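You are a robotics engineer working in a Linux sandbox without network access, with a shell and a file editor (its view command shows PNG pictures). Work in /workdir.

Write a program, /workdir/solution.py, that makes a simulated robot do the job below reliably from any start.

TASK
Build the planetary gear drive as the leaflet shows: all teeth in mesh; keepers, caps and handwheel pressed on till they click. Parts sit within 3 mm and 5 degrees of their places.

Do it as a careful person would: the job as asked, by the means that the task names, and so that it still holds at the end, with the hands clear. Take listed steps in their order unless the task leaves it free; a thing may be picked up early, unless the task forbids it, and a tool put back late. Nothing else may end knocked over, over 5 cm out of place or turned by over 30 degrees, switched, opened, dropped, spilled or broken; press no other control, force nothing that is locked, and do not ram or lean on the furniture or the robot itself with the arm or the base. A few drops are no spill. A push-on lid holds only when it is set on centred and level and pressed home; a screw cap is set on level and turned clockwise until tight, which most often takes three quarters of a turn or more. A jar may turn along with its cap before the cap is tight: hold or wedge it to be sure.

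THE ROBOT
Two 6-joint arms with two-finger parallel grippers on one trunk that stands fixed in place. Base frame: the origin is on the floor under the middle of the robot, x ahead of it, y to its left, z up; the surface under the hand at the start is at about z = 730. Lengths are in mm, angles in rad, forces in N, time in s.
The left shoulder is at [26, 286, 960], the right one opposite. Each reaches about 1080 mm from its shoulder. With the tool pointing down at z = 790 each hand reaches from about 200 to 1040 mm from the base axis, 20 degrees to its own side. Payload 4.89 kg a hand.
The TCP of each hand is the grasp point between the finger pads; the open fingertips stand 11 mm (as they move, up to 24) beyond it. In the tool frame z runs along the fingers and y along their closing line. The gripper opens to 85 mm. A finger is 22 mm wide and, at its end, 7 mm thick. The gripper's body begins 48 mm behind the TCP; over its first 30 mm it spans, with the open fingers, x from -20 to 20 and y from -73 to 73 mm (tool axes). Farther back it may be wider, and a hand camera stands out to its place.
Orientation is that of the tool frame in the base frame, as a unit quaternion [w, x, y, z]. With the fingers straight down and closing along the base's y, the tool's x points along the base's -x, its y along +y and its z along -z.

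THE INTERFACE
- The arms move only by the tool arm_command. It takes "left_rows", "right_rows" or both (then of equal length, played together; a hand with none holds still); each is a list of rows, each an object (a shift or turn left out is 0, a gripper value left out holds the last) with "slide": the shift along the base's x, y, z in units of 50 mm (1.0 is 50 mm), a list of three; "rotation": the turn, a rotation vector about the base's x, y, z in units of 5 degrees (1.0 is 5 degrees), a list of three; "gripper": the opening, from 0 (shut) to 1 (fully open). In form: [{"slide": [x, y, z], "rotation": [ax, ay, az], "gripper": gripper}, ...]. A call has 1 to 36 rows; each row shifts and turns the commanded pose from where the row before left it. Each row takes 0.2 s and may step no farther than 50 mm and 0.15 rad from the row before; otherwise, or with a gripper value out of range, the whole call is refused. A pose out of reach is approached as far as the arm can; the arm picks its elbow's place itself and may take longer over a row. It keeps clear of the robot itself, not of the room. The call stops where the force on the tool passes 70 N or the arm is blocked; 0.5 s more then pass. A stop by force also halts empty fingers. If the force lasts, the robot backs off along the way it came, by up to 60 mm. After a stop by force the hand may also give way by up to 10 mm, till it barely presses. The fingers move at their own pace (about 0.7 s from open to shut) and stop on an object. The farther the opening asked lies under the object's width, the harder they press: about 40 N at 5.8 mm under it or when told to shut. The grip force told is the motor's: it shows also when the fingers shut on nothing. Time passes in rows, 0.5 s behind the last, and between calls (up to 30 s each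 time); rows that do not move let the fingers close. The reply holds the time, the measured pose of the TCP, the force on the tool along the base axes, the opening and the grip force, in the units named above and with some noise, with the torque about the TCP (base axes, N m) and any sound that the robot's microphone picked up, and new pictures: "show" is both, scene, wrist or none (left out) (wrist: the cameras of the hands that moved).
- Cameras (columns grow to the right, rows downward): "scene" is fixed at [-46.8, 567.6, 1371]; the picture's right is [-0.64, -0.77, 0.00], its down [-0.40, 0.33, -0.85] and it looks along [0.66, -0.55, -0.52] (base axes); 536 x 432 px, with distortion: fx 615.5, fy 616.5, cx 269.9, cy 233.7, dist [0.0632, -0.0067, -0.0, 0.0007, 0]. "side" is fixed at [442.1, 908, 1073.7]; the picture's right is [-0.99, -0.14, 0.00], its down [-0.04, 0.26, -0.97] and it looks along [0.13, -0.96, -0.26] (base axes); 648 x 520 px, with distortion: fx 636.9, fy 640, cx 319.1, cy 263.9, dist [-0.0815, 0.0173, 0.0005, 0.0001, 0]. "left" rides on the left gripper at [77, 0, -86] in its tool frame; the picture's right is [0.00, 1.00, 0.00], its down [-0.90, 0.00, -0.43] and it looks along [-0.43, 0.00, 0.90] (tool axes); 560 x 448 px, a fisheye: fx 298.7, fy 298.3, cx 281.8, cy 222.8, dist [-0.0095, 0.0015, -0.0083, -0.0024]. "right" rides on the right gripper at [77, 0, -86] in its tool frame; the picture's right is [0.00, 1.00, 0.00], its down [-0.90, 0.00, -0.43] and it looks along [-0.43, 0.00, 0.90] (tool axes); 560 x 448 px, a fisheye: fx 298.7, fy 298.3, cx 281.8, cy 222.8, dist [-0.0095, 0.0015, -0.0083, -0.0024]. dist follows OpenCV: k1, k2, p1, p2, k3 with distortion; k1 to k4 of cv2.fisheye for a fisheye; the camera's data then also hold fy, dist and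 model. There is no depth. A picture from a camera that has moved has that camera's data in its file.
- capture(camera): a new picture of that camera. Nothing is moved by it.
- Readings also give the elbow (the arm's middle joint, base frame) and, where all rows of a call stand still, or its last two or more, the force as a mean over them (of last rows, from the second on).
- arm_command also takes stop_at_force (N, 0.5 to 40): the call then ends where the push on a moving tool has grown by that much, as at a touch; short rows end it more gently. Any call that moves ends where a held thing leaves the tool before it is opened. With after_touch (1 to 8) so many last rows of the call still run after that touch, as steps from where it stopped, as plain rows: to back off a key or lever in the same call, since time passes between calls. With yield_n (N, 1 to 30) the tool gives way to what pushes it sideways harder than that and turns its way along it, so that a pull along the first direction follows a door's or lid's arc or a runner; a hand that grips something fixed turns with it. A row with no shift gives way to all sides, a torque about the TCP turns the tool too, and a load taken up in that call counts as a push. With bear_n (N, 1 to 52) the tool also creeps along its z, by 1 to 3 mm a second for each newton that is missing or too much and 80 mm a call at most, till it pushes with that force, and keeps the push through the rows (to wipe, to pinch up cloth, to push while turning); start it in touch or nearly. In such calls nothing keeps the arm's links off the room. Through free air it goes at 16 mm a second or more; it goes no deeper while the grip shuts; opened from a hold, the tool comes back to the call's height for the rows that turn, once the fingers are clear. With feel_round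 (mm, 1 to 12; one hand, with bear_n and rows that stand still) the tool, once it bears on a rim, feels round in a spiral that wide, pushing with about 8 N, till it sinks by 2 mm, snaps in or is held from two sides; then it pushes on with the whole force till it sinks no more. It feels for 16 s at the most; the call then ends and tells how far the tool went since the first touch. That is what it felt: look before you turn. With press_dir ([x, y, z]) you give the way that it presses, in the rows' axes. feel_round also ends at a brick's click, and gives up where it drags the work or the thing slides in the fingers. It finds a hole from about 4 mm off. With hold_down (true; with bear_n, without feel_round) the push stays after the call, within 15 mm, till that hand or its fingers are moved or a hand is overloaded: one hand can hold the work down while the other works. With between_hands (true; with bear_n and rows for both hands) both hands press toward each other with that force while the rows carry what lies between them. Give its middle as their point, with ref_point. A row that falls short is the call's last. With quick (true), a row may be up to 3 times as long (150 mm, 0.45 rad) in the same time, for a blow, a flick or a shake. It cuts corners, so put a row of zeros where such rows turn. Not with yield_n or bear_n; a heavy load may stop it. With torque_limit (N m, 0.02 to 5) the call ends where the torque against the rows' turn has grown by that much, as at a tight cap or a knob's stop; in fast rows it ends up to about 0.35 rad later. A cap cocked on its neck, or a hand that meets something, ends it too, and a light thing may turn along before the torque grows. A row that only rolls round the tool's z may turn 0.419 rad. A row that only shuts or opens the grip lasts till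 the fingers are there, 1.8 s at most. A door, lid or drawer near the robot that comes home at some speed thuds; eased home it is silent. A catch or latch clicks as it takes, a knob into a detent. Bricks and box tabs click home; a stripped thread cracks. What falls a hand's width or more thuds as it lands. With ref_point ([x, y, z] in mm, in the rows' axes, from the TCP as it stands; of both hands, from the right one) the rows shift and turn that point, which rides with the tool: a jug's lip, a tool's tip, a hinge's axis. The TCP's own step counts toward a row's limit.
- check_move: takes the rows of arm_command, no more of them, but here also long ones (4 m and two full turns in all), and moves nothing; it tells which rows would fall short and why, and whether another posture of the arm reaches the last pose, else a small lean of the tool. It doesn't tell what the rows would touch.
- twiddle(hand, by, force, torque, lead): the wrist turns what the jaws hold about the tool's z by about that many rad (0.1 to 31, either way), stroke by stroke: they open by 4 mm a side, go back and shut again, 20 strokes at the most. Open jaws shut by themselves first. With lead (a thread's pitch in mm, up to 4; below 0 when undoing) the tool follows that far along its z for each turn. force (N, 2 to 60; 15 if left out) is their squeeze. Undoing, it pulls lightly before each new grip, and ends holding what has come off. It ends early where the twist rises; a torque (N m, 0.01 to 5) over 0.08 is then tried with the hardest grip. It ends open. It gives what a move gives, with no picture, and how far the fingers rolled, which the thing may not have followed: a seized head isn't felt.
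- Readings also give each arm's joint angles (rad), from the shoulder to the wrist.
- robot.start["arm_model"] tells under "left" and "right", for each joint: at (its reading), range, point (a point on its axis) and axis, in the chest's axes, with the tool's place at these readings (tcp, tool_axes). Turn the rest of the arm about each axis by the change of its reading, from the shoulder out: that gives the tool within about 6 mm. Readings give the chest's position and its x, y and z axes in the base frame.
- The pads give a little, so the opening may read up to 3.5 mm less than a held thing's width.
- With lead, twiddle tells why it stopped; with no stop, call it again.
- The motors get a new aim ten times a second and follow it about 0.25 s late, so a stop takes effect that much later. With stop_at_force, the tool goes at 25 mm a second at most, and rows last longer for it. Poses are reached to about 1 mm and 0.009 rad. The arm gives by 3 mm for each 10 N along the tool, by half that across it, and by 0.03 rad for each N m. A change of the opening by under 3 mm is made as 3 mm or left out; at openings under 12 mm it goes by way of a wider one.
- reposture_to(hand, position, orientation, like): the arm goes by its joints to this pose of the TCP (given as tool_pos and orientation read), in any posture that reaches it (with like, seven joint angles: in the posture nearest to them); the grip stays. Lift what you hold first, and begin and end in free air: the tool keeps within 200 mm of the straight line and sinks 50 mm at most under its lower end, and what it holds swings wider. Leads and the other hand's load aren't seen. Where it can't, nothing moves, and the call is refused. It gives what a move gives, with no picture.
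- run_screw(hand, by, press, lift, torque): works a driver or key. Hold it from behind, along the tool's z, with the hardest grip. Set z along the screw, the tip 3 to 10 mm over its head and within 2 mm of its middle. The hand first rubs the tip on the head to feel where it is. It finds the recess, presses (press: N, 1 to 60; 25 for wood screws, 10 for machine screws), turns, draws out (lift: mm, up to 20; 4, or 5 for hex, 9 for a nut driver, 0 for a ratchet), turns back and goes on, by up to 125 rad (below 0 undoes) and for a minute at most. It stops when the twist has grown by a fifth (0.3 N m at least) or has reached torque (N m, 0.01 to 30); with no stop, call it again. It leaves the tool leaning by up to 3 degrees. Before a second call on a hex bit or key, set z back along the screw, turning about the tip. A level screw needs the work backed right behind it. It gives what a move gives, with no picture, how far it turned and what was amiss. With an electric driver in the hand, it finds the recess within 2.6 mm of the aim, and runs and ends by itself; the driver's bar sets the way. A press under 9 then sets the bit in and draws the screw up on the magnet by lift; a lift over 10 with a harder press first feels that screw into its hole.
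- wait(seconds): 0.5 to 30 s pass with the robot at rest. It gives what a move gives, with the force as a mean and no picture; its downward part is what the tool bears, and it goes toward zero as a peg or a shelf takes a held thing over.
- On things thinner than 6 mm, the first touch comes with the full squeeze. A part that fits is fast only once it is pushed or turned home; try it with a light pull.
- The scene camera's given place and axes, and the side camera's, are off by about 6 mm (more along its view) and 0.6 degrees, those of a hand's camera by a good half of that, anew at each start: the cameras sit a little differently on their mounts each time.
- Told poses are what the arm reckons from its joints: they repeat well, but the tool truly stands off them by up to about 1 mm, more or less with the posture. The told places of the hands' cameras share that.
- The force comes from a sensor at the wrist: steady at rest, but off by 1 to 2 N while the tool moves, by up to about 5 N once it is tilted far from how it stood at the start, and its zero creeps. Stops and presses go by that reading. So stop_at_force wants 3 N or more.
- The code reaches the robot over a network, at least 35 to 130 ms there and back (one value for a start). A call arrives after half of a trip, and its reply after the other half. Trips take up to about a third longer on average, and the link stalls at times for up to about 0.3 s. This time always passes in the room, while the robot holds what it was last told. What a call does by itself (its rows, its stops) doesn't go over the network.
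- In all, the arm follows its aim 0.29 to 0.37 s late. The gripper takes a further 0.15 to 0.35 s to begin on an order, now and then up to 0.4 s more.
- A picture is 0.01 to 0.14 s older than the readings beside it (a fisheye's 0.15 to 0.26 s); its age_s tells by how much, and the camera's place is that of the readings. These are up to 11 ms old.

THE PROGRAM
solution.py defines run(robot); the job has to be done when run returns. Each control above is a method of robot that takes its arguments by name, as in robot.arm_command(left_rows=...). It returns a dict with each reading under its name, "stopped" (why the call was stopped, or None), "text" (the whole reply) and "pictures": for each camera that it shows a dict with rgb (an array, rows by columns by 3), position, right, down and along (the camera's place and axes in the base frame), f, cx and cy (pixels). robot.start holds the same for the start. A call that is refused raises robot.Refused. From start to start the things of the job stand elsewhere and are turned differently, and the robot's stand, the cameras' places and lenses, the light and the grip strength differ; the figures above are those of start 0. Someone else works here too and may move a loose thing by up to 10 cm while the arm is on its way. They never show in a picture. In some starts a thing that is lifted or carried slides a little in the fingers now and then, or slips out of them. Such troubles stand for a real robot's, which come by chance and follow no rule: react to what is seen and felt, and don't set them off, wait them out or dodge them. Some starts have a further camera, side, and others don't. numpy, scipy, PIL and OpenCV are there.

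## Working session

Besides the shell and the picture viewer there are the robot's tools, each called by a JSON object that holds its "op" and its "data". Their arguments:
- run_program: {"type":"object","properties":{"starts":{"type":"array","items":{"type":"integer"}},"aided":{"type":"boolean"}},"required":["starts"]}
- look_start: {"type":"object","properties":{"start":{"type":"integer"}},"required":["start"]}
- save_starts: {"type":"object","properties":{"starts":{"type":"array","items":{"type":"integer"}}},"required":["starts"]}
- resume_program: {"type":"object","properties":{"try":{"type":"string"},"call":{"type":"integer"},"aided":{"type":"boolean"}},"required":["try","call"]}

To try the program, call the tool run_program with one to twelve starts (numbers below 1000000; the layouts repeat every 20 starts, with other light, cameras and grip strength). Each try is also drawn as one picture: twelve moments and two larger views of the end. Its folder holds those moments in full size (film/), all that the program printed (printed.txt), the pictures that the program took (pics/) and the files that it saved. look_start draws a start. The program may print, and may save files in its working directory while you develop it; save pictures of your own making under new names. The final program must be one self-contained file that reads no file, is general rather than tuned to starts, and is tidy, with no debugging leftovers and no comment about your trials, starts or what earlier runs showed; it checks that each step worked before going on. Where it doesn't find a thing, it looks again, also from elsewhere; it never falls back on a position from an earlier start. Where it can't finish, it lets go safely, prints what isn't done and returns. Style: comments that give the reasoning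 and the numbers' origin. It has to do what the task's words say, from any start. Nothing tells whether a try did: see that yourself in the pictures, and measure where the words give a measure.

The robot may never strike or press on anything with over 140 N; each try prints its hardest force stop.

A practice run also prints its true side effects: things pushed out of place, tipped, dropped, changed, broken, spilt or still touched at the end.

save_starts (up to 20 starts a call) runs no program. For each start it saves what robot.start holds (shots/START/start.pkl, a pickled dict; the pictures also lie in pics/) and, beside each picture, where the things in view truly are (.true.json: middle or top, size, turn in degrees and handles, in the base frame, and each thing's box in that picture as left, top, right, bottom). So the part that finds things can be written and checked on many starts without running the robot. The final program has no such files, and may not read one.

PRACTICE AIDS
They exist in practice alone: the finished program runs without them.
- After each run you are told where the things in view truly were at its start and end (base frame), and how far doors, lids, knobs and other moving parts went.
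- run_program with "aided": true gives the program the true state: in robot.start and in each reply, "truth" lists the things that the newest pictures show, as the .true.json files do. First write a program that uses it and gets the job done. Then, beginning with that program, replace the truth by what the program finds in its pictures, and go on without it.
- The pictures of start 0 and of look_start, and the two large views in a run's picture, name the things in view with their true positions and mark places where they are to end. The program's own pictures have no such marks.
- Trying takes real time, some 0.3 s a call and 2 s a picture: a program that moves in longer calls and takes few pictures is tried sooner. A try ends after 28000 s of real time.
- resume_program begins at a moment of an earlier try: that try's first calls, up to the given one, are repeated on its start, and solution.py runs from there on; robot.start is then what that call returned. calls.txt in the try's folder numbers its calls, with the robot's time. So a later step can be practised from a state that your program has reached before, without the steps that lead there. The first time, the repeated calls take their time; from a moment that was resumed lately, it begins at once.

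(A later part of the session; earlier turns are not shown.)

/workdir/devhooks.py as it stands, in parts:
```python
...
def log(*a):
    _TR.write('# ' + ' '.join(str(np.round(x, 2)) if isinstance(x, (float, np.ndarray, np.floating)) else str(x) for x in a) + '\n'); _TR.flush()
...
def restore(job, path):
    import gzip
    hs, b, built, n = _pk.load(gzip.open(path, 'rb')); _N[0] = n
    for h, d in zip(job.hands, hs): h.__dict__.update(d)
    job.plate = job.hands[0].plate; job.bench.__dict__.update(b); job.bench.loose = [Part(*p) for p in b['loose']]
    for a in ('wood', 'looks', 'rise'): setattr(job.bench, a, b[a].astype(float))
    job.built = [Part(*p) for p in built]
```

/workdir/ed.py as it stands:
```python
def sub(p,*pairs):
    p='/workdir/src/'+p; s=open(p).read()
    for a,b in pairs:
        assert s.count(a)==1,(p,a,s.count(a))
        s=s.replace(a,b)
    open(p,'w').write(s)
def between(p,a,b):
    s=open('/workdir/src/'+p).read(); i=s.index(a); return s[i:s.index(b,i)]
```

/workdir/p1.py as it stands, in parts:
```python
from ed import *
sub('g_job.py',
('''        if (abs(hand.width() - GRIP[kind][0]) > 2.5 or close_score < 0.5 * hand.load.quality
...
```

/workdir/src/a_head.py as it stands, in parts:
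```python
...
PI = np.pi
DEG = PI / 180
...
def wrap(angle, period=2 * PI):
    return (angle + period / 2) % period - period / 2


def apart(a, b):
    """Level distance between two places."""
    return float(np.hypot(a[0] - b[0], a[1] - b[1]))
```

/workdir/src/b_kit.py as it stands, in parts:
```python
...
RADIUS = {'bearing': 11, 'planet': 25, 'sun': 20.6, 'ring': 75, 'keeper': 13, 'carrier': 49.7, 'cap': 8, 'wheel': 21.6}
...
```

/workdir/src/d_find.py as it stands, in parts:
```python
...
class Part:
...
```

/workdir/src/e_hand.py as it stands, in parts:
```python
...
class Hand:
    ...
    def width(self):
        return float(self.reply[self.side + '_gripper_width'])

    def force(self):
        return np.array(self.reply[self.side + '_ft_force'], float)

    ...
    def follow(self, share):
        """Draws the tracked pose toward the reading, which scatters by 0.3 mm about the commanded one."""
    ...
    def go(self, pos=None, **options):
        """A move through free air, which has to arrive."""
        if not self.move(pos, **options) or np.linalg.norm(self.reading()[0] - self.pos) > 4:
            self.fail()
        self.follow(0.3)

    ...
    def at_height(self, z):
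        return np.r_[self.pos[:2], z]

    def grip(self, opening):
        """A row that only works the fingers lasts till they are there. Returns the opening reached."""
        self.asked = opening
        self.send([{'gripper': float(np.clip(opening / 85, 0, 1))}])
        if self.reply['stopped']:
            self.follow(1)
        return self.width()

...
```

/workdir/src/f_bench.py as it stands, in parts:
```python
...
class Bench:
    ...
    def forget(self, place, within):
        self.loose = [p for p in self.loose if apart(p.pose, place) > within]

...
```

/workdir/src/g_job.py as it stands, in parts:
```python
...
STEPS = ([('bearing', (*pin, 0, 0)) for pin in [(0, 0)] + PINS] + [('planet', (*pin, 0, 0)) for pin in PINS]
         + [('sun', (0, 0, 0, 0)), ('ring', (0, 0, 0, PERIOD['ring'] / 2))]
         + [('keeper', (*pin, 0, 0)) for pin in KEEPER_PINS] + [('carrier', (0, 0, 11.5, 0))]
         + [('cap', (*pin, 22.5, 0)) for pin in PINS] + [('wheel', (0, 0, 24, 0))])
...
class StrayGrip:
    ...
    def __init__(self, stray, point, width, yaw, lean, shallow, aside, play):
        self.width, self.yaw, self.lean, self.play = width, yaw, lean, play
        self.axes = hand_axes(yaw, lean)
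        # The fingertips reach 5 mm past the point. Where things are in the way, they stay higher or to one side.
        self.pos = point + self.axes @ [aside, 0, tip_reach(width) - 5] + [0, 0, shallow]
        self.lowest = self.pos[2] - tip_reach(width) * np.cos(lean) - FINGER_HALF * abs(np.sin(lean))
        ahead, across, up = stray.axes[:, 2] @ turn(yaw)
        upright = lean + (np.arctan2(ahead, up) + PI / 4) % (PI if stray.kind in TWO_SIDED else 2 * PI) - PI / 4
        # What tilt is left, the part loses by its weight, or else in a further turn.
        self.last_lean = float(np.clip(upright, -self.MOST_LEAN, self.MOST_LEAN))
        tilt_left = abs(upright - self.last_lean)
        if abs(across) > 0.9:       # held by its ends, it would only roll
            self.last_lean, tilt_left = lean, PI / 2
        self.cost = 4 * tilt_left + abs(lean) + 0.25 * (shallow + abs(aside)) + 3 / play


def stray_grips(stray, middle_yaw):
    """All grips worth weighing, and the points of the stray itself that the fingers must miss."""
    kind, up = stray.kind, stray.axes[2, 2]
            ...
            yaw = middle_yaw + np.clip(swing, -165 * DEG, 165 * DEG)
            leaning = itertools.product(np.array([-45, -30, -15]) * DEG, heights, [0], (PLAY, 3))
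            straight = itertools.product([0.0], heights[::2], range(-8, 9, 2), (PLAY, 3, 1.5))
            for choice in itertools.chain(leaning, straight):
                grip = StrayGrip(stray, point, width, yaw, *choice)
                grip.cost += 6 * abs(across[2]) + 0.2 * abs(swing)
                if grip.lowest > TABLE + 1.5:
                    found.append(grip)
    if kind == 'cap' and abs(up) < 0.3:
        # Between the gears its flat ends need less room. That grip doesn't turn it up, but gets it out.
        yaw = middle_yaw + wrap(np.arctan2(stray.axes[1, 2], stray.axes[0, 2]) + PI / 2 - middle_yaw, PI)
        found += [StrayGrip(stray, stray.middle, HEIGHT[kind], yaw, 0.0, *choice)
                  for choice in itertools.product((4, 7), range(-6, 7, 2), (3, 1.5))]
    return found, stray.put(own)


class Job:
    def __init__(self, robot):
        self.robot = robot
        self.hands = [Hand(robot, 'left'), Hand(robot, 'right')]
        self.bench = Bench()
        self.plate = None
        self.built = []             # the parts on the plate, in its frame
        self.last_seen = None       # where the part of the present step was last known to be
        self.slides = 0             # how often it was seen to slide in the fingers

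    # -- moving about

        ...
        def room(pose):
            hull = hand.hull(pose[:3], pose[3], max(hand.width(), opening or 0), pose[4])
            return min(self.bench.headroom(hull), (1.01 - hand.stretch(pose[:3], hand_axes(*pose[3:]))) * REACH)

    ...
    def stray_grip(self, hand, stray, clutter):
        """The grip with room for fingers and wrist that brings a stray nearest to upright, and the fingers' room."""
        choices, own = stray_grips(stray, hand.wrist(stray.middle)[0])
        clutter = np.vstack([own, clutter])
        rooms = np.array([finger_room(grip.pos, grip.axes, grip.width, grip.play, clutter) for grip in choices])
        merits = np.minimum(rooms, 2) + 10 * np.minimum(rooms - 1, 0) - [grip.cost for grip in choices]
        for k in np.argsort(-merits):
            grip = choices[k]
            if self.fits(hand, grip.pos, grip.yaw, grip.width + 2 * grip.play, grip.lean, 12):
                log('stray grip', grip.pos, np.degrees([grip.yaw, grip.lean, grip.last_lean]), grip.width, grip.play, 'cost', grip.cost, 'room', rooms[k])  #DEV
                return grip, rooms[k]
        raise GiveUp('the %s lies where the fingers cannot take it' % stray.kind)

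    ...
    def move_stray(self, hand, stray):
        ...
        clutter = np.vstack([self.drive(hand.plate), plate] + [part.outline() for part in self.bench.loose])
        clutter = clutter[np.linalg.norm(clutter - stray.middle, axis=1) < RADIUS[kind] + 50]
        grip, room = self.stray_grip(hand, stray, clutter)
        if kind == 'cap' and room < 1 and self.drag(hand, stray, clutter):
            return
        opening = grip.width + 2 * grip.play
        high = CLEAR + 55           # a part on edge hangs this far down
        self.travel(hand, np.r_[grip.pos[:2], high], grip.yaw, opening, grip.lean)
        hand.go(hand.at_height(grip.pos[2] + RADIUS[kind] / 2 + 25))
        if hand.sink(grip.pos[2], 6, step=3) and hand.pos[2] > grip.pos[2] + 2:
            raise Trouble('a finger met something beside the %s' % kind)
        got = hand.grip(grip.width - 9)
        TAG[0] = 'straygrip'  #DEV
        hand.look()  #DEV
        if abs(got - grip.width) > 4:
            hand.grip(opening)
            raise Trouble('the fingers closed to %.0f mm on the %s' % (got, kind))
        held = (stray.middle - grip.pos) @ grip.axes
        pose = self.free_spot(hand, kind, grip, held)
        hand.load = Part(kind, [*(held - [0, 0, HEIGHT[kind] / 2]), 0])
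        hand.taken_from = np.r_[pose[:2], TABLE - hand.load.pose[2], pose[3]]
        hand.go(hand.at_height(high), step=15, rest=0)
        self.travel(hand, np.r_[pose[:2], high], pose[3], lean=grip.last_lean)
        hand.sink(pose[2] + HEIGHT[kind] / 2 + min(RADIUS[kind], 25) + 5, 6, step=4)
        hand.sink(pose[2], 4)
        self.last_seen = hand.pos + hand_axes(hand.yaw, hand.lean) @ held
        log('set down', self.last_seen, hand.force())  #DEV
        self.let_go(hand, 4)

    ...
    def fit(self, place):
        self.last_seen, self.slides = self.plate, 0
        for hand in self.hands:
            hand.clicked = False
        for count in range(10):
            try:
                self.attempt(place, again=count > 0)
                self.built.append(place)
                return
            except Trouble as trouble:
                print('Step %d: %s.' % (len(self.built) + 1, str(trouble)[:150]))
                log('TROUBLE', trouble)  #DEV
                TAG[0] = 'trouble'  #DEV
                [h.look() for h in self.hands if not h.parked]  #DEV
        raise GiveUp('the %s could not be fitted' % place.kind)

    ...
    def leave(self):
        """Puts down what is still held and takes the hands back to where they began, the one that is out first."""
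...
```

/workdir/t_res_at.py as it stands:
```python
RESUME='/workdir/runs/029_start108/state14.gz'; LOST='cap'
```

```bash
cd /workdir && cat src/a_head.py src/e_hand.py src/f_bench.py; cat t_fake.py
```

```text
"""Builds the planetary gear drive with two arms and their hand cameras.

The leaflet's order: four bearings, three planets, the sun, the ring, two keepers, the carrier,
three caps, the handwheel.

Each hand first calibrates its camera on the base plate and surveys its side of the table. Every
part is then measured from close by, gripped, measured again in the fingers together with the
plate, set on by feel and checked in a new picture. A step that fails is begun again.

Lengths are in mm and angles in rad. A pose is (x, y, z of the underside, yaw) in the base frame.
"""
import itertools

import cv2
import numpy as np
from scipy.optimize import least_squares
from scipy.spatial.transform import Rotation

PI = np.pi
DEG = PI / 180


def turn(angle):
    """Matrix of a turn about the vertical."""
    c, s = np.cos(angle), np.sin(angle)
    return np.array([[c, -s, 0], [s, c, 0], [0, 0, 1]])


def heading(angle):
    return np.array([np.cos(angle), np.sin(angle), 0.0])


def wrap(angle, period=2 * PI):
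    return (angle + period / 2) % period - period / 2


def apart(a, b):
    """Level distance between two places."""
    return float(np.hypot(a[0] - b[0], a[1] - b[1]))


# ---------------------------------------------------------------------------------------------
# The arms
# ---------------------------------------------------------------------------------------------

# From the arm model: the left arm's shoulder axis, the wrist's offsets, and the 817 mm of links, slightly bent.
SHOULDER = np.array([60.0, 420.0, 960.0])
WRIST = (242.0, 100.0, 127.0)
REACH = 808.0
HOUSING = 50.0                  # how far a wrist joint's housing stands out


class Trouble(Exception):
    """A step did not go as planned. The hand is made free and the step is begun again."""


class GiveUp(Exception):
    """Trying again would not help."""


def hand_axes(yaw, lean=0.0):
    """The hand's frame (z up along the fingers), leaned about the closing line toward the camera's side, and turned."""
    c, s = np.cos(lean), np.sin(lean)
    return turn(yaw) @ np.array([[c, 0, -s], [0, 1, 0], [s, 0, c]])


def tool_axes(yaw, lean=0.0):
    return hand_axes(yaw, lean) @ TOOL_DOWN


class Hand:
    """One arm. Rows are relative to the commanded pose, which no reading tells, so it is tracked here."""

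    def __init__(self, robot, side):
        self.robot, self.side = robot, side
        self.sign = 1 if side == 'left' else -1
        self.shoulder = SHOULDER * [1, self.sign, 1]
        self.reply = robot.start
        self.lift = 0.0             # told height minus true height over the table, found by touch
        self.mount = np.zeros(6)
        self.edge_bias = 0.0
        self.plate = None           # the plate's pose as this arm reckons it
        self.pos, self.axes = self.reading()
        self.home = self.pos.copy()
        self.yaw, self.lean = float(np.arctan2(-self.axes[0, 1], self.axes[1, 1])), 0.0
        self.asked = self.width()
        self.load = None            # the held part, its pose in the hand's frame
        self.taken_from = None      # the hand's pose where it took that part
        self.parked = False
        self.clicked = False
        self.was_blocked = False

    def reading(self):
        w, x, y, z = self.reply[self.side + '_orientation']
        pos = np.array(self.reply[self.side + '_tool_pos']) - [0, 0, self.lift]
        return pos, Rotation.from_quat([x, y, z, w]).as_matrix()

    def width(self):
        return float(self.reply[self.side + '_gripper_width'])

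    def force(self):
        return np.array(self.reply[self.side + '_ft_force'], float)

    def wrist(self, pos, axes=np.eye(3)):
        """The arm's heading, and its three wrist joints from the hand back to the forearm's end."""
        first = pos[:3] + WRIST[0] * axes[:, 2]
        x, y, _ = first - self.shoulder
        way = np.arctan2(y, x) + self.sign * np.arcsin(min(WRIST[2] / np.hypot(x, y), 1))
        left = heading(way + PI / 2)
        back = np.cross(axes[:, 2], left)
        second = first + WRIST[1] * back / np.linalg.norm(back)
        return way, np.array([first, second, second + WRIST[2] * self.sign * left])

    def stretch(self, pos, axes=np.eye(3)):
        """How far the arm has to reach out for this pose, as a share of what it can."""
        return float(np.linalg.norm(self.wrist(pos, axes)[1][2] - self.shoulder) / REACH)

    def hull(self, pos, yaw, opening, lean=0.0):
        """Points on the outside of the fingers, the gripper's body, the camera, the load and the wrist."""
        corners = np.array([[11, opening / 2 + 7, -tip_reach(opening)], [14, opening / 2 + 25, 15], [20, 73, 48]])
        points = [corners * [a, b, 1] for a in (1, -1) for b in (1, -1)]
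        points += [arc(45, 85, 8)[:, :3], arc(60, 140, 8)[:, :3], arc(30, 65, 8, (-CAMERA_AT[0], 0))[:, :3]]
        if self.load:
            points.append(self.load.outline()[::8] - [0, 0, 8])
        axes = hand_axes(yaw, lean)
        housings = self.wrist(pos, axes)[1][:, None] + HOUSING * np.vstack([np.eye(3), -np.eye(3)])
        return np.vstack([np.vstack(points) @ axes.T + pos, *housings])

    def send(self, rows, **options):
        try:
            self.reply = self.robot.arm_command(**{self.side + '_rows': rows}, **options)
        except self.robot.Refused as reason:
            raise Trouble('a move was refused: %s' % reason)
        self.clicked |= any(line.startswith('heard') and ('snap' in line or 'click' in line)
                            for line in self.reply['text'].splitlines())
        note(self, rows, options)  #DEV

    def follow(self, share):
        """Draws the tracked pose toward the reading, which scatters by 0.3 mm about the commanded one."""
        pos, axes = self.reading()
        self.pos = self.pos + share * (pos - self.pos)
        off = Rotation.from_matrix(axes @ self.axes.T).as_rotvec()
        self.axes = Rotation.from_rotvec(share * off).as_matrix() @ self.axes
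        if share == 1:
            self.yaw += wrap(np.arctan2(-axes[0, 1], axes[1, 1]) - self.yaw)
            self.lean = float(np.arctan2(axes[:, 2] @ heading(self.yaw), -axes[2, 2]))

    def move(self, pos=None, yaw=None, lean=None, opening=None, step=40.0, rest=1, **options):
        """Goes straight to a pose. Returns False if the call was stopped."""
        pos = self.pos if pos is None else np.array(pos, float)
        yaw = self.yaw if yaw is None else yaw
        lean = self.lean if lean is None else lean
        count = int(max(1, np.ceil(np.linalg.norm(pos - self.pos) / step),
                        np.ceil(np.hypot(yaw - self.yaw, lean - self.lean) / 0.13)))
        rows, axes = [], self.axes
        for k in np.arange(1, count + 1) / count:
            following = tool_axes(self.yaw + k * (yaw - self.yaw), self.lean + k * (lean - self.lean))
            rotation = Rotation.from_matrix(following @ axes.T).as_rotvec() / (5 * DEG)
            rows.append({'slide': ((pos - self.pos) / count / 50).tolist(), 'rotation': rotation.tolist()})
            axes = following
        if opening is not None:
            self.asked = opening
            rows[0]['gripper'] = float(np.clip(opening / 85, 0, 1))
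        rows += [{'slide': [0, 0, 0]}] * rest       # lets the arm, which follows 0.35 s late, come to rest
        for first in range(0, len(rows), 36):
            self.send(rows[first:first + 36], **options)
            if self.reply['stopped']:
                break
        if self.reply['stopped']:
            return False
        self.pos, self.axes, self.yaw, self.lean = pos, axes, yaw, lean
        return True

    def fail(self):
        """Lets the arm come to rest after a stop, takes up its pose anew and reports the trouble."""
        reason = self.reply['stopped'] or 'it fell short'
        self.send([{'slide': [0, 0, 0]}] * 4)
        self.follow(1)
        if self.was_blocked and 'blocked' in reason:
            raise GiveUp('something unseen is in the way of the %s arm' % self.side)
        self.was_blocked |= 'blocked' in reason
        raise Trouble('the %s arm: %s' % (self.side, reason))

    def go(self, pos=None, **options):
        """A move through free air, which has to arrive."""
        if not self.move(pos, **options) or np.linalg.norm(self.reading()[0] - self.pos) > 4:
            self.fail()
        self.follow(0.3)

    def sink(self, z, force, step=1.5):
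        """Goes down to z or to a touch, in short rows since the stop comes 0.3 s late. Returns whether it touched."""
        if self.move(self.at_height(z), step=step, stop_at_force=force):
            return False
        if 'as much as was asked' not in self.reply['stopped']:
            self.fail()
        # After a touch the commanded pose stays on the line of the rows.
        self.pos = self.at_height(self.reading()[0][2])
        return True

    def bear(self, rows, force, **options):
        """Runs rows while pushing down. That leaves the commanded pose deep; a touch brings it back."""
        self.send(rows, bear_n=force, **options)
        self.follow(1)
        self.sink(self.pos[2] - 10, 4)
        self.follow(1)

    def at_height(self, z):
        return np.r_[self.pos[:2], z]

    def grip(self, opening):
        """A row that only works the fingers lasts till they are there. Returns the opening reached."""
        self.asked = opening
        self.send([{'gripper': float(np.clip(opening / 85, 0, 1))}])
        if self.reply['stopped']:
            self.follow(1)
        return self.width()

    def view_of(self, picture):
        picture = dict(picture, position=np.array(picture['position']) - [0, 0, self.lift])
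        return View(picture, self.width(), self.mount)

    def look(self):
        # The picture is up to 0.26 s older than its pose, so the arm has to have stood still that long.
        self.send([{'slide': [0, 0, 0]}], show='wrist')
        keep(self, self.reply['pictures'][self.side])  #DEV
        return self.view_of(self.reply['pictures'][self.side])

    def plate_in(self, view):
        """The plate's pose in this picture. Its brackets leave it 1 mm of play, and the arm errs by as much."""
        spread = np.array([0.6, 0.6, 0.3, 0.004])

        def errors(change):
            return np.r_[0.3 * (edge_errors(view, self.plate + change * spread, edges) + self.edge_bias), 0.15 * change]

        change = np.zeros(4)
        for reach in (4, 2):
            edges = plate_edges(view, self.plate + change * spread, reach)
            change = least_squares(errors, change, bounds=(-3, 3), loss='cauchy', f_scale=0.05 * reach).x
        return self.plate + change * spread

    def calibrate(self, views, plate):
        """Finds the camera's true seat on the hand, and the plate, from pictures of the plate's edges."""
        def unpack(x):
            for view in views:
                view.set_mount(x[:6] * [1, 1, 1, 0.01, 0.01, 0.01])
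            return np.array([x[6], x[7], plate[2], 0.01 * x[8]])

        def errors(x):
            pose = unpack(x)
            # The last terms hold the mount near its told place and the blur's edge shift near zero.
            return np.hstack([edge_errors(v, pose, e) + x[9] for v, e in zip(views, edges)] + [0.05 * x[:6], x[9:]])

        x = np.r_[np.zeros(6), plate[:2], 100 * plate[3], 0]
        for reach in (20, 10, 5, 3, 2):
            pose = unpack(x)
            edges = [plate_edges(view, pose, reach) for view in views]
            x = least_squares(errors, x, loss='cauchy', f_scale=reach / 6).x
        misfit = np.abs(errors(x))
        log('cal', self.side, x.round(2), len(misfit), np.median(misfit).round(2), self.lift)  #DEV
        if len(misfit) < 60 * len(views) or np.median(misfit) > 0.5:
            raise Trouble("the plate's edges don't fit the pictures")
        self.plate, self.mount, self.edge_bias = unpack(x), x[:6] * [1, 1, 1, 0.01, 0.01, 0.01], x[9]
        self.plate = max((self.plate, self.plate + [0, 0, 0, PI]), key=lambda pose: lettering(views, pose))


# ---------------------------------------------------------------------------------------------
# What is known of the table
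# ---------------------------------------------------------------------------------------------

class Bench:
    """The loose parts, and the big things (leaflet, wall, another kit) that the hands must not meet."""
    CELL, CELLS = 4.0, 401
    STEEP = 1.9                 # the leaflet leans back: it rises by this much for each mm from its foot

    def __init__(self):
        self.loose = []
        self.ends = (-np.inf, np.inf)       # the table's, along y; a wall may stand right at them
        self.wood, self.looks = np.zeros((2, self.CELLS, self.CELLS))
        self.rise = np.zeros((self.CELLS, self.CELLS))
        self.near_big, self.foreign = np.zeros((2, self.CELLS, self.CELLS), bool)
        g = (np.arange(self.CELLS) - self.CELLS // 2) * self.CELL
        self.points = np.stack(np.broadcast_arrays(600 + g[:, None], g[None, :], TABLE), -1)

    def cells(self, points):
        k = np.round((points[..., :2] - [600, 0]) / self.CELL).astype(int) + self.CELLS // 2
        return tuple(np.moveaxis(np.clip(k, 0, self.CELLS - 1), -1, 0))

    def take_in(self, ground):
        cells = self.cells(ground.points[ground.shown])
        np.add.at(self.wood, cells, np.maximum(ground.wood, off_plate(ground.points, ground.plate) < 15)[ground.shown])
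        np.add.at(self.looks, cells, 1)

    def add(self, parts):
        """Notes sightings; those on a big thing are prints on the leaflet. Returns the others."""
        parts = [p for p in parts if not self.near_big[self.cells(p.pose)]]
        self.loose = distinct(self.loose + parts)
        return parts

    def forget(self, place, within):
        self.loose = [p for p in self.loose if apart(p.pose, place) > within]

    def find_big_things(self):
        """Whatever is not wood and is wider than any loose part counts as rising like the leaflet."""
        covered = cv2.morphologyEx((self.wood < 0.6 * self.looks).astype(np.uint8), cv2.MORPH_OPEN, np.ones((11, 11)))
        covered[self.cells(np.array([200.0, 0]))[0]::-1] = 0        # the robot's stand and the floor
        big = np.zeros_like(covered)
        for contour in cv2.findContours(covered, cv2.RETR_EXTERNAL, cv2.CHAIN_APPROX_SIMPLE)[0]:
            # A box round each, since the leaflet's orange prints pass for wood.
            cv2.fillConvexPoly(big, np.round(cv2.boxPoints(cv2.minAreaRect(contour))).astype(np.int32), 1)
        self.near_big = cv2.dilate(big, np.ones((3, 3))) > 0
        for k in range(1, self.CELLS):
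            goes_on = (big[k] > 0) | ((self.looks[k] == 0) & (self.rise[k - 1] > 0))
            self.rise[k] = np.where(goes_on, self.rise[k - 1] + self.STEEP * self.CELL, 0)
        self.rise = np.minimum(cv2.dilate(self.rise, np.ones((3, 3))), 280)     # the leaflet's height
        self.loose = [p for p in self.loose if not self.near_big[self.cells(p.pose)]]
        table = self.points[0, (self.wood > 0.6 * self.looks).sum(0) > 40, 1]
        self.ends = (table.min() - 10, table.max() + 10)        # the maps lie 12 mm up, which draws far things in

    def find_foreign_things(self):
        """What is neither wood nor one of the parts stays where it is. Cells that weren't seen count as such."""
        bare = self.wood > 0.6 * self.looks
        for part in self.loose:
            bare |= part.outside(self.points) < 20
        foreign = cv2.morphologyEx(np.uint8(~bare | self.near_big), cv2.MORPH_OPEN, np.ones((3, 3)))
        self.foreign = cv2.dilate(foreign, np.ones((5, 5))) > 0

    def room(self, plate):
        """For each cell, the distance to the nearest thing on the table."""
        free = ~self.foreign & (off_plate(self.points, plate) > 10)
        for part in self.loose:
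            free &= np.linalg.norm((self.points - part.pose[:3])[..., :2], axis=-1) > RADIUS[part.kind]
        return cv2.distanceTransform(free.astype(np.uint8), cv2.DIST_L2, 5) * self.CELL

    def headroom(self, points):
        """How far the nearest of the points stays above the big things and inside the table's ends."""
        rise = self.rise[self.cells(points)]
        sideways = min(points[:, 1].min() - self.ends[0], self.ends[1] - points[:, 1].max(), 100)
        return float(np.min(points[:, 2] - TABLE - rise, where=rise > 0, initial=sideways))


_set_on = Job.set_on
_done = set()
def _fake(self, hand, place, side):
    """Development only: lets go of the part on the way, once for each chosen step."""
    k = len(self.built)
    if k in _done or k not in DROP_STEPS:
        return _set_on(self, hand, place, side)
    _done.add(k)
    rng = np.random.default_rng(int(hand.pos[0] * 10) + k)
    goal = compose(hand.plate, place.pose)
    way = np.r_[goal[:2] - hand.load.pose[:2] - hand.pos[:2], 0]; n = max(int(np.ceil(np.linalg.norm(way) / 40)), 1)
    at = int(rng.integers(max(n - 3, 0), n + 1)) if rng.random() < ON_PLATE else int(rng.integers(0, max(n - 3, 1)))
    rows = [{'slide': (way / n / 50).tolist()} for _ in range(min(n, at + 3))] + [{'slide': [0, 0, 0]}] * 3
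    rows[at] = dict(rows[at], gripper=min((hand.width() + 14) / 85, 1))
    hand.send(rows); hand.send([{'slide': [0, 0, 0]}] * 3); hand.follow(1)
    hand.grip(hand.asked)
    log('FAKE DROP', place.kind, at, n)
    raise Trouble('fake drop')
Job.set_on = _fake
```

```bash
cd /workdir && python3 - <<'E'
import sys; sys.path.insert(0,'/workdir')
from ed import *
sub('g_job.py',
("""    if kind == 'cap' and abs(up) < 0.3:
        # Between the gears its flat ends need less room.""","""    if kind in ('cap', 'bearing') and abs(up) < 0.3:
        # Between the gears its flat ends need less room."""),
("""        self.cost = 4 * tilt_left + abs(lean) + 0.25 * (shallow + abs(aside)) + 3 / play
""","""        self.cost = 4 * tilt_left + abs(lean) + 0.25 * (shallow + abs(aside)) + 3 / play

    def resembles(self, other):
        return apart(self.pos, other.pos) < 20 and abs(wrap(self.yaw - other.yaw, PI)) < 25 * DEG
"""),
("""        self.slides = 0             # how often it was seen to slide in the fingers
""","""        self.slides = 0             # how often it was seen to slide in the fingers
        self.failed = []            # the grips that didn't get it after a fall
"""),
("""        merits = np.minimum(rooms, 2) + 10 * np.minimum(rooms - 1, 0) - [grip.cost for grip in choices]
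""","""        costs = [grip.cost + 3 * sum(grip.resembles(other) for other in self.failed) for grip in choices]
        merits = np.minimum(rooms, 2) + 10 * np.minimum(rooms - 1, 0) - costs
"""),
("""        hand.go(hand.at_height(grip.pos[2] + RADIUS[kind] / 2 + 25))
""","""        hand.go(hand.at_height(grip.pos[2] + RADIUS[kind] / 2 + 25))
        self.failed.append(grip)    # until the part is set down
"""),
("""        log('set down', self.last_seen, hand.force())  #DEV
""","""        self.failed.pop()
        log('set down', self.last_seen, hand.force())  #DEV
"""),
("""        self.last_seen, self.slides = self.plate, 0
""","""        self.last_seen, self.slides, self.failed = self.plate, 0, []
"""),
)
E
grep -n "FAKE DROP" runs/032_start119/printed.txt | head; grep -n "FAKE DROP" runs/032_start117/printed.txt; ls runs/032_start119 runs/032_start117; cat build.py; cat hooks.py 2>/dev/null | head -80
```

```text
runs/032_start117:
calls.txt
film
film.png
pics
printed.txt
solution.py
state0.gz
state1.gz
state10.gz
state11.gz
state12.gz
state13.gz
state14.gz
state15.gz
state2.gz
state3.gz
state4.gz
state5.gz
state6.gz
state7.gz
state8.gz
state9.gz
trace.txt
views.pkl

runs/032_start119:
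calls.txt
film
film.png
pics
printed.txt
solution.py
state0.gz
trace.txt
views.pkl
import glob,sys
final='final' in sys.argv
extra=[a for a in sys.argv[1:] if a.endswith('.py')]
out=''
for f in sorted(glob.glob('/workdir/src/*.py')):
    out+=open(f).read()
    if f.endswith('a_head.py') and not final: out+=open('/workdir/devhooks.py').read()
for f in extra: out+='\n'+open(f).read()
if final: out=''.join(l for l in out.splitlines(True) if '#DEV' not in l).rstrip()+'\n'
compile(out,'solution.py','exec')
open('/workdir/solution.py','w').write(out)
```

```bash
cd /workdir && grep -n "FAKE DROP\|TROUBLE\|stray" runs/032_start119/trace.txt | head -20; echo; grep -n "FAKE DROP carrier" -A40 runs/032_start117/trace.txt | cut -c1-200 | head -70; cat devhooks.py; head -3 runs/032_start119/calls.txt
```

```text
111:# FAKE DROP bearing 9 10
112:# TROUBLE fake drop
136:# stray bearing [380.6  -37.61 741.27] axis [-0.98 -0.07 -0.19] [-0.35 -0.01]
149:# stray bearing [429.69 -48.15 741.22] axis [ 0.03  1.   -0.  ] [0.45 0.16]
150:# stray grip [429.23 -61.72 757.79] [-91.96 -45.    44.92] 22 3 cost 3.1 room -4.08
154:# TROUBLE a finger met something beside the bearing
178:# stray bearing [429.31 -47.83 741.16] axis [-0.01 -1.   -0.04] [0.47 0.16]
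179:# stray grip [429.23 -61.4  757.73] [-90.32 -45.    45.  ] 22 3 cost 3.57 room -3.72
183:# TROUBLE a finger met something beside the bearing
207:# stray bearing [429.28 -48.66 741.47] axis [ 0.01  1.   -0.05] [0.47 0.19]
208:# stray grip [429.21 -62.23 758.04] [-90.32 -45.    42.23] 22 3 cost 3.07 room -3.64
212:# TROUBLE a finger met something beside the bearing
236:# stray bearing [429.68 -47.91 741.31] axis [0.02 1.   0.01] [0.46 0.18]
237:# stray grip [429.43 -61.48 757.88] [-91.07 -45.    45.  ] 22 3 cost 3.19 room -4.05
241:# TROUBLE a finger met something beside the bearing
265:# stray bearing [429.15 -48.26 741.44] axis [ 0.02 -1.   -0.01] [0.45 0.17]
266:# stray grip [429.41 -61.83 758.02] [-88.89 -45.    45.  ] 22 3 cost 3.24 room -3.46
270:# TROUBLE a finger met something beside the bearing
294:# stray bearing [429.29 -48.2  741.68] axis [0.01 1.   0.04] [0.51 0.14]
295:# stray grip [429.16 -61.78 758.25] [-90.55 -45.    45.  ] 22 3 cost 3.23 room -3.65

1268:# FAKE DROP carrier 6 9
1269-# TROUBLE fake drop
1270-751 t1447 r n1  pos[675.8   27.4  800.69] yaw28 F[0.7, -2.8, -1.5] M[0.42, 0.09, 0.0] w55.9 g0 
1271-   view 254
1272-752 t1448 r n2  pos[675.8   27.6  801.69] yaw28 F[0.4, -2.5, -2.1] M[0.38, 0.03, -0.01] w55.9 g0 
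1273-753 t1450 r n5  pos[675.7   10.6  828.39] yaw28 F[0.4, -2.3, -1.0] M[0.36, 0.04, 0.0] w85.2 g0 
1274-754 t1451 r n1  pos[675.6   10.7  828.29] yaw0 F[0.6, -2.3, -0.8] M[0.35, 0.07, -0.01] w85.2 g0 
1275-   view 255
1276-# after carrier [-2.94 -0.37  0.    0.01] 0.28 0.1
1277-755 t1453 r n5  pos[735.4  -86.2  914.29] yaw0 F[-0.5, -1.2, -1.1] M[0.19, -0.07, -0.01] w85.2 g0 
1278-756 t1454 r n1  pos[735.3  -86.1  914.29] yaw0 F[-0.6, -1.1, -1.0] M[0.17, -0.09, -0.02] w85.2 g0 
1279-   view 256
1280-# blobs [658.69 -86.61] [([712.0, -87.0], 0.85), ([630.0, 95.0], 0.58), ([690.0, -4.0], 0.54), ([596.0, -61.0], 0.48), ([610.0, 23.0], 0.43), ([705.0, 88.0], 0.29)]
1281-757 t1457 r n3  pos[757.1  -86.6  859.09] yaw0 F[-0.1, -1.7, 0.1] M[0.26, -0.03, 0.01] w85.2 g0 
1282-758 t1458 r n1  pos[757.   -86.5  859.19] yaw0 F[-0.1, -1.8, 0.0] M[0.28, -0.03, 0.0] w85.2 g0 
1283-   view 257
1284-759 t1460 r n5  pos[756.6   52.8  858.69] yaw0 F[0.8, -2.0, -0.9] M[0.3, 0.09, 0.0] w85.2 g0 
1285-760 t1461 r n1  pos[756.6   52.7  858.59] yaw0 F[1.0, -1.9, -1.1] M[0.28, 0.12, -0.01] w85.2 g0 
1286-   view 258
1287-761 t1463 r n6  pos[628.2  -86.4  858.79] yaw0 F[-0.2, -0.7, -0.8] M[0.13, -0.03, 0.0] w85.2 g0 
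1288-762 t1464 r n1  pos[628.4  -86.1  858.79] yaw0 F[-0.3, -1.0, -0.6] M[0.17, -0.04, -0.01] w85.2 g0 
1289-   view 259
1290-763 t1466 r n6  pos[ 758.1  -226.3   858.39] yaw0 F[0.9, -1.4, -0.5] M[0.21, 0.12, 0.0] w85.2 g0 
1291-764 t1467 r n1  pos[ 758.   -226.    858.59] yaw0 F[0.9, -1.2, -0.5] M[0.19, 0.12, 0.0] w85.2 g0 
1292-   view 260
1293-# stray carrier [710.03 -85.85 746.52] axis [-0.02 -0.29  0.96] [0.79 0.48]
1294-# stray grip [705.83 -69.78 763.91] [14.64  0.   -5.59] 64.7 6.0 cost 2.18 room 4.95
1295-765 t1476 r n6  pos[705.9  -69.5  837.69] yaw0 F[0.7, -3.4, -0.5] M[0.51, 0.07, -0.01] w77.2 g0 
1296-766 t1477 r n2  pos[705.7  -69.4  814.09] yaw15 F[0.3, -2.0, -0.4] M[0.31, 0.03, 0.0] w77.2 g0 
1297-767 t1481 r n18 {'stop_at_force': 6} pos[706.1  -69.4  764.29] yaw15 F[0.4, -1.9, 0.0] M[0.31, 0.05, 0.01] w77.2 g0 
1298-768 t1484 r n1  pos[707.1  -69.5  770.69] yaw15 F[-1.3, -1.0, 6.6] M[0.13, 0.11, -0.12] w50.8 g12 stopped in row 1 (right hand): the held thing left the tool; the commanded pose is now the measur
1299-769 t1485 r n1  pos[706.9  -70.8  767.79] yaw14 F[-0.1, -3.6, 2.4] M[0.24, 0.02, -0.04] w55.9 g2 
1300-   view 261
1301-770 t1486 r n1  pos[706.3  -70.   766.69] yaw14 F[0.5, -2.7, -1.0] M[0.41, 0.06, -0.01] w77.2 g0 
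1302-# TROUBLE the fingers closed to 51 mm on the carrier
1303-771 t1488 r n1  pos[706.3  -70.1  766.79] yaw14 F[0.7, -2.8, -1.1] M[0.42, 0.09, -0.01] w77.2 g0 
1304-   view 262
1305-772 t1489 r n3  pos[706.9  -70.4  792.09] yaw14 F[-0.4, -2.1, -1.3] M[0.33, -0.06, -0.02] w77.2 g0 
1306-773 t1490 r n4  pos[675.4   10.1  825.29] yaw14 F[0.4, -2.0, -1.0] M[0.31, 0.05, -0.01] w85.2 g0 
1307-774 t1491 r n1  pos[675.4   10.   825.39] yaw0 F[0.2, -1.9, -1.0] M[0.3, 0.01, -0.01] w85.2 g0 
1308-   view 263
import pickle as _pk, re as _re, atexit as _ae
np.set_printoptions(precision=2, suppress=True, linewidth=200)
_KEPT = []; _TR = open('trace.txt', 'w'); _N = [0]; TAG = ['']
def keep(hand, pic):
    _KEPT.append(1)
    with open('views.pkl', 'ab') as f:
        _pk.dump(dict(n=len(_KEPT) - 1, call=_N[0], side=hand.side, tag=TAG[0], pic=dict(pic, rgb=cv2.imencode('.png', pic['rgb'])[1]), width=hand.width(), mount=hand.mount, lift=hand.lift, plate=hand.plate, truth=hand.reply.get('truth')), f)
    _TR.write('   view %d\n' % (len(_KEPT) - 1))
def note(hand, rows, options):
    _N[0] += 1; r = hand.reply; s = hand.side
    extra = [l for l in r['text'].split('\n') if not _re.match(r'(t:|left_|right_|chest|left joints allow|right joints allow)', l)]
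    _TR.write('%d t%.0f %s n%d %s pos%s yaw%.0f F%s M%s w%.1f g%.0f %s\n' % (_N[0], r['t'], s[0], len(rows), {k: v for k, v in options.items() if k != 'show'} or '', hand.reading()[0], np.degrees(hand.yaw), r[s + '_ft_force'], r[s + '_moment'], hand.width(), r[s + '_grip_force'], ' | '.join(extra)))
    _TR.flush()
def log(*a):
    _TR.write('# ' + ' '.join(str(np.round(x, 2)) if isinstance(x, (float, np.ndarray, np.floating)) else str(x) for x in a) + '\n'); _TR.flush()
def checkpoint(job, k):
    hs = [{a: b for a, b in h.__dict__.items() if a not in ('robot', 'reply', 'load')} for h in job.hands]
    b = dict(job.bench.__dict__, loose=[(p.kind, p.pose, p.quality) for p in job.bench.loose])
    del b['points']
    b['wood'] = b['wood'].astype(np.float16); b['looks'] = b['looks'].astype(np.float16); b['rise'] = b['rise'].astype(np.float32)
    import gzip
    _pk.dump((hs, b, [(p.kind, p.pose) for p in job.built], _N[0]), gzip.open('state%d.gz' % k, 'wb'))
    log('STEP', k, 'after call', _N[0])
def restore(job, path):
    import gzip
    hs, b, built, n = _pk.load(gzip.open(path, 'rb')); _N[0] = n
    for h, d in zip(job.hands, hs): h.__dict__.update(d)
    job.plate = job.hands[0].plate; job.bench.__dict__.update(b); job.bench.loose = [Part(*p) for p in b['loose']]
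    for a in ('wood', 'looks', 'rise'): setattr(job.bench, a, b[a].astype(float))
    job.built = [Part(*p) for p in built]
1 2.0 s arm_command
2 3.5 s arm_command
3 5.0 s arm_command
```

```bash
cd /workdir && sed -n 106,116p runs/032_start119/trace.txt | cut -c1-160; grep -n "STEP" runs/032_start117/trace.txt | tail -6; grep -n "STEP" runs/032_start119/trace.txt
cat > t_res2.py <<'E'
def run(robot):
    job = Job(robot); restore(job, RESUME)
    for h in job.hands: h.follow(1); h.parked = h.pos[2] > 950; h.home = h.pos * [0,0,0] + [550, 160 if h.sign > 0 else -365, 1030]; h.asked = h.width()
    if LOST_AT is None: job.bench.loose = [p for p in job.bench.loose if p.kind != LOST]
    else: job.bench.forget(LOST_AT, 20)
    _att = job.attempt; first = [1]
    def attempt(place, again):
        if first: first.pop(); again = True
        return _att(place, again)
    job.attempt = attempt
    _cp = checkpoint
    try:
        for kind, pose in STEPS[len(job.built):len(job.built) + N_STEPS]:
            job.fit(Part(kind, pose))
        print('steps done')
    except (Trouble, GiveUp) as trouble:
        print('Not done:', trouble)
    job.leave()
E
grep -n "hover bearing" runs/032_start119/trace.txt
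```

```text
# gripped 21.9 held [ -0.5    0.5  -24.26   0.  ] moved [0.05 0.05 0.   0.  ] 0.43
71 t134 r n2  pos[ 319.5  -298.4   805.44] yaw0 F[-0.1, 0.1, -0.8] M[-0.01, 0.0, 0.0] w21.9 g33 
72 t137 r n13  pos[574.1  -39.9  806.14] yaw0 F[-0.1, -0.2, 0.4] M[0.02, -0.01, 0.02] w36.0 g0 
73 t139 r n3  pos[574.1  -40.   806.14] yaw0 F[-0.2, -0.4, 0.2] M[0.04, -0.02, 0.02] w36.0 g0 
74 t140 r n1  pos[574.1  -40.   806.14] yaw-0 F[0.0, -0.5, 0.4] M[0.05, 0.0, 0.02] w12.8 g0 
# FAKE DROP bearing 9 10
# TROUBLE fake drop
75 t141 r n1  pos[574.1  -40.   806.14] yaw-0 F[0.0, -0.3, 0.3] M[0.03, 0.01, 0.01] w12.8 g0 
   view 29
76 t142 r n2  pos[574.2  -40.1  806.14] yaw-0 F[0.0, -0.6, 0.9] M[0.09, 0.01, 0.01] w12.8 g0 
77 t144 r n2  pos[573.7  -39.7  827.94] yaw-0 F[0.1, 0.3, 0.1] M[-0.02, 0.02, -0.01] w85.2 g0 
1107:# STEP 10 after call 653
1249:# STEP 11 after call 738
1619:# STEP 12 after call 962
2051:# STEP 13 after call 1227
2157:# STEP 14 after call 1289
2329:# STEP 15 after call 1394
92:# STEP 0 after call 62
100:# hover bearing [ 319.32 -298.33  730.      0.  ] near-over [-0.55  0.1   0.    0.  ] 0.59
```

```bash
cd /workdir && echo "RESUME='/workdir/runs/032_start119/state0.gz'; LOST='bearing'; LOST_AT=np.array([319.3,-298.3]); N_STEPS=2" > t_res_at.py; python3 build.py t_res2.py t_res_at.py
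```

```text
(no output)
```

{"op": "resume_program", "data": {"try": "032_start119", "call": 75}}

```text
start 119: the program ran to its end; ended at 1408 s after 654 calls; force stops 5, the hardest at 70 N; side effects: none; picture: runs/033_start119/film.png
truly, at the start (base frame, mm): ball bearing middle [320.0, -299.0, 735.0], turned 49.0 degrees; ball bearing middle [719.0, -105.0, 735.0], turned -159.0 degrees; ball bearing middle [548.0, -361.0, 735.0], turned -131.0 degrees; ball bearing middle [585.0, -221.0, 735.0], turned 49.0 degrees; planet gear middle [513.0, 343.0, 736.0], turned -37.0 degrees; planet gear middle [307.0, 86.0, 736.0], turned -37.0 degrees; planet gear middle [398.0, -55.0, 736.0], turned -40.0 degrees; sun gear middle [469.0, 213.0, 747.0], turned 47.0 degrees; ring gear middle [703.0, 208.0, 736.0], turned -83.0 degrees; planet carrier middle [727.0, -319.0, 735.0], turned 64.0 degrees; pin cap middle [714.0, -205.0, 736.0], turned 92.0 degrees; pin cap middle [683.0, 12.0, 736.0], turned 167.0 degrees; pin cap middle [491.0, -182.0, 736.0], turned 111.0 degrees; ribbed handwheel middle [542.0, -298.0, 738.0], turned 174.0 degrees; ring keeper middle [752.0, -40.0, 740.0], turned -102.0 degrees; ring keeper middle [458.0, -270.0, 740.0], turned 133.0 degrees
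truly, at the end (base frame, mm): ball bearing middle [576.0, -40.0, 743.0], turned -142.0 degrees; ball bearing middle [719.0, -105.0, 735.0], turned -159.0 degrees; ball bearing middle [548.0, -361.0, 735.0], turned -131.0 degrees; ball bearing middle [616.0, -40.0, 743.0], turned 49.0 degrees; planet gear middle [513.0, 343.0, 736.0], turned -37.0 degrees; planet gear middle [307.0, 86.0, 736.0], turned -37.0 degrees; planet gear middle [394.0, -55.0, 736.0], turned -39.0 degrees; sun gear middle [469.0, 213.0, 747.0], turned 47.0 degrees; ring gear middle [703.0, 208.0, 736.0], turned -83.0 degrees; planet carrier middle [727.0, -319.0, 735.0], turned 64.0 degrees; pin cap middle [714.0, -205.0, 736.0], turned 92.0 degrees; pin cap middle [683.0, 12.0, 736.0], turned 167.0 degrees; pin cap middle [491.0, -182.0, 736.0], turned 111.0 degrees; ribbed handwheel middle [542.0, -298.0, 738.0], turned 174.0 degrees; ring keeper middle [752.0, -40.0, 740.0], turned -102.0 degrees; ring keeper middle [458.0, -270.0, 740.0], turned 133.0 degrees
Step 1: the right arm: stopped in row 3 (right hand): the force on the tool passed its limit at 70 N (the readings are from after the stop); the commanded pos.
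Step 1: the right arm: stopped in row 2 (right hand): the force on the tool passed its limit at 70 N (the readings are from after the stop); the commanded pos.
Step 1: the right arm: stopped in row 3 (right hand): the force on the tool passed its limit at 70 N (the readings are from after the stop); the commanded pos.
Step 1: the right arm: it fell short.
Step 1: the right arm: it fell short.
Step 1: the right arm: stopped in row 3 (right hand): the force on the tool passed its limit at 70 N (the readings are from after the stop); the commanded pos.
Step 1: the right arm: stopped in row 3 (right hand): the force on the tool passed its limit at 70 N (the readings are from after the stop); the commanded pos.
steps done
```

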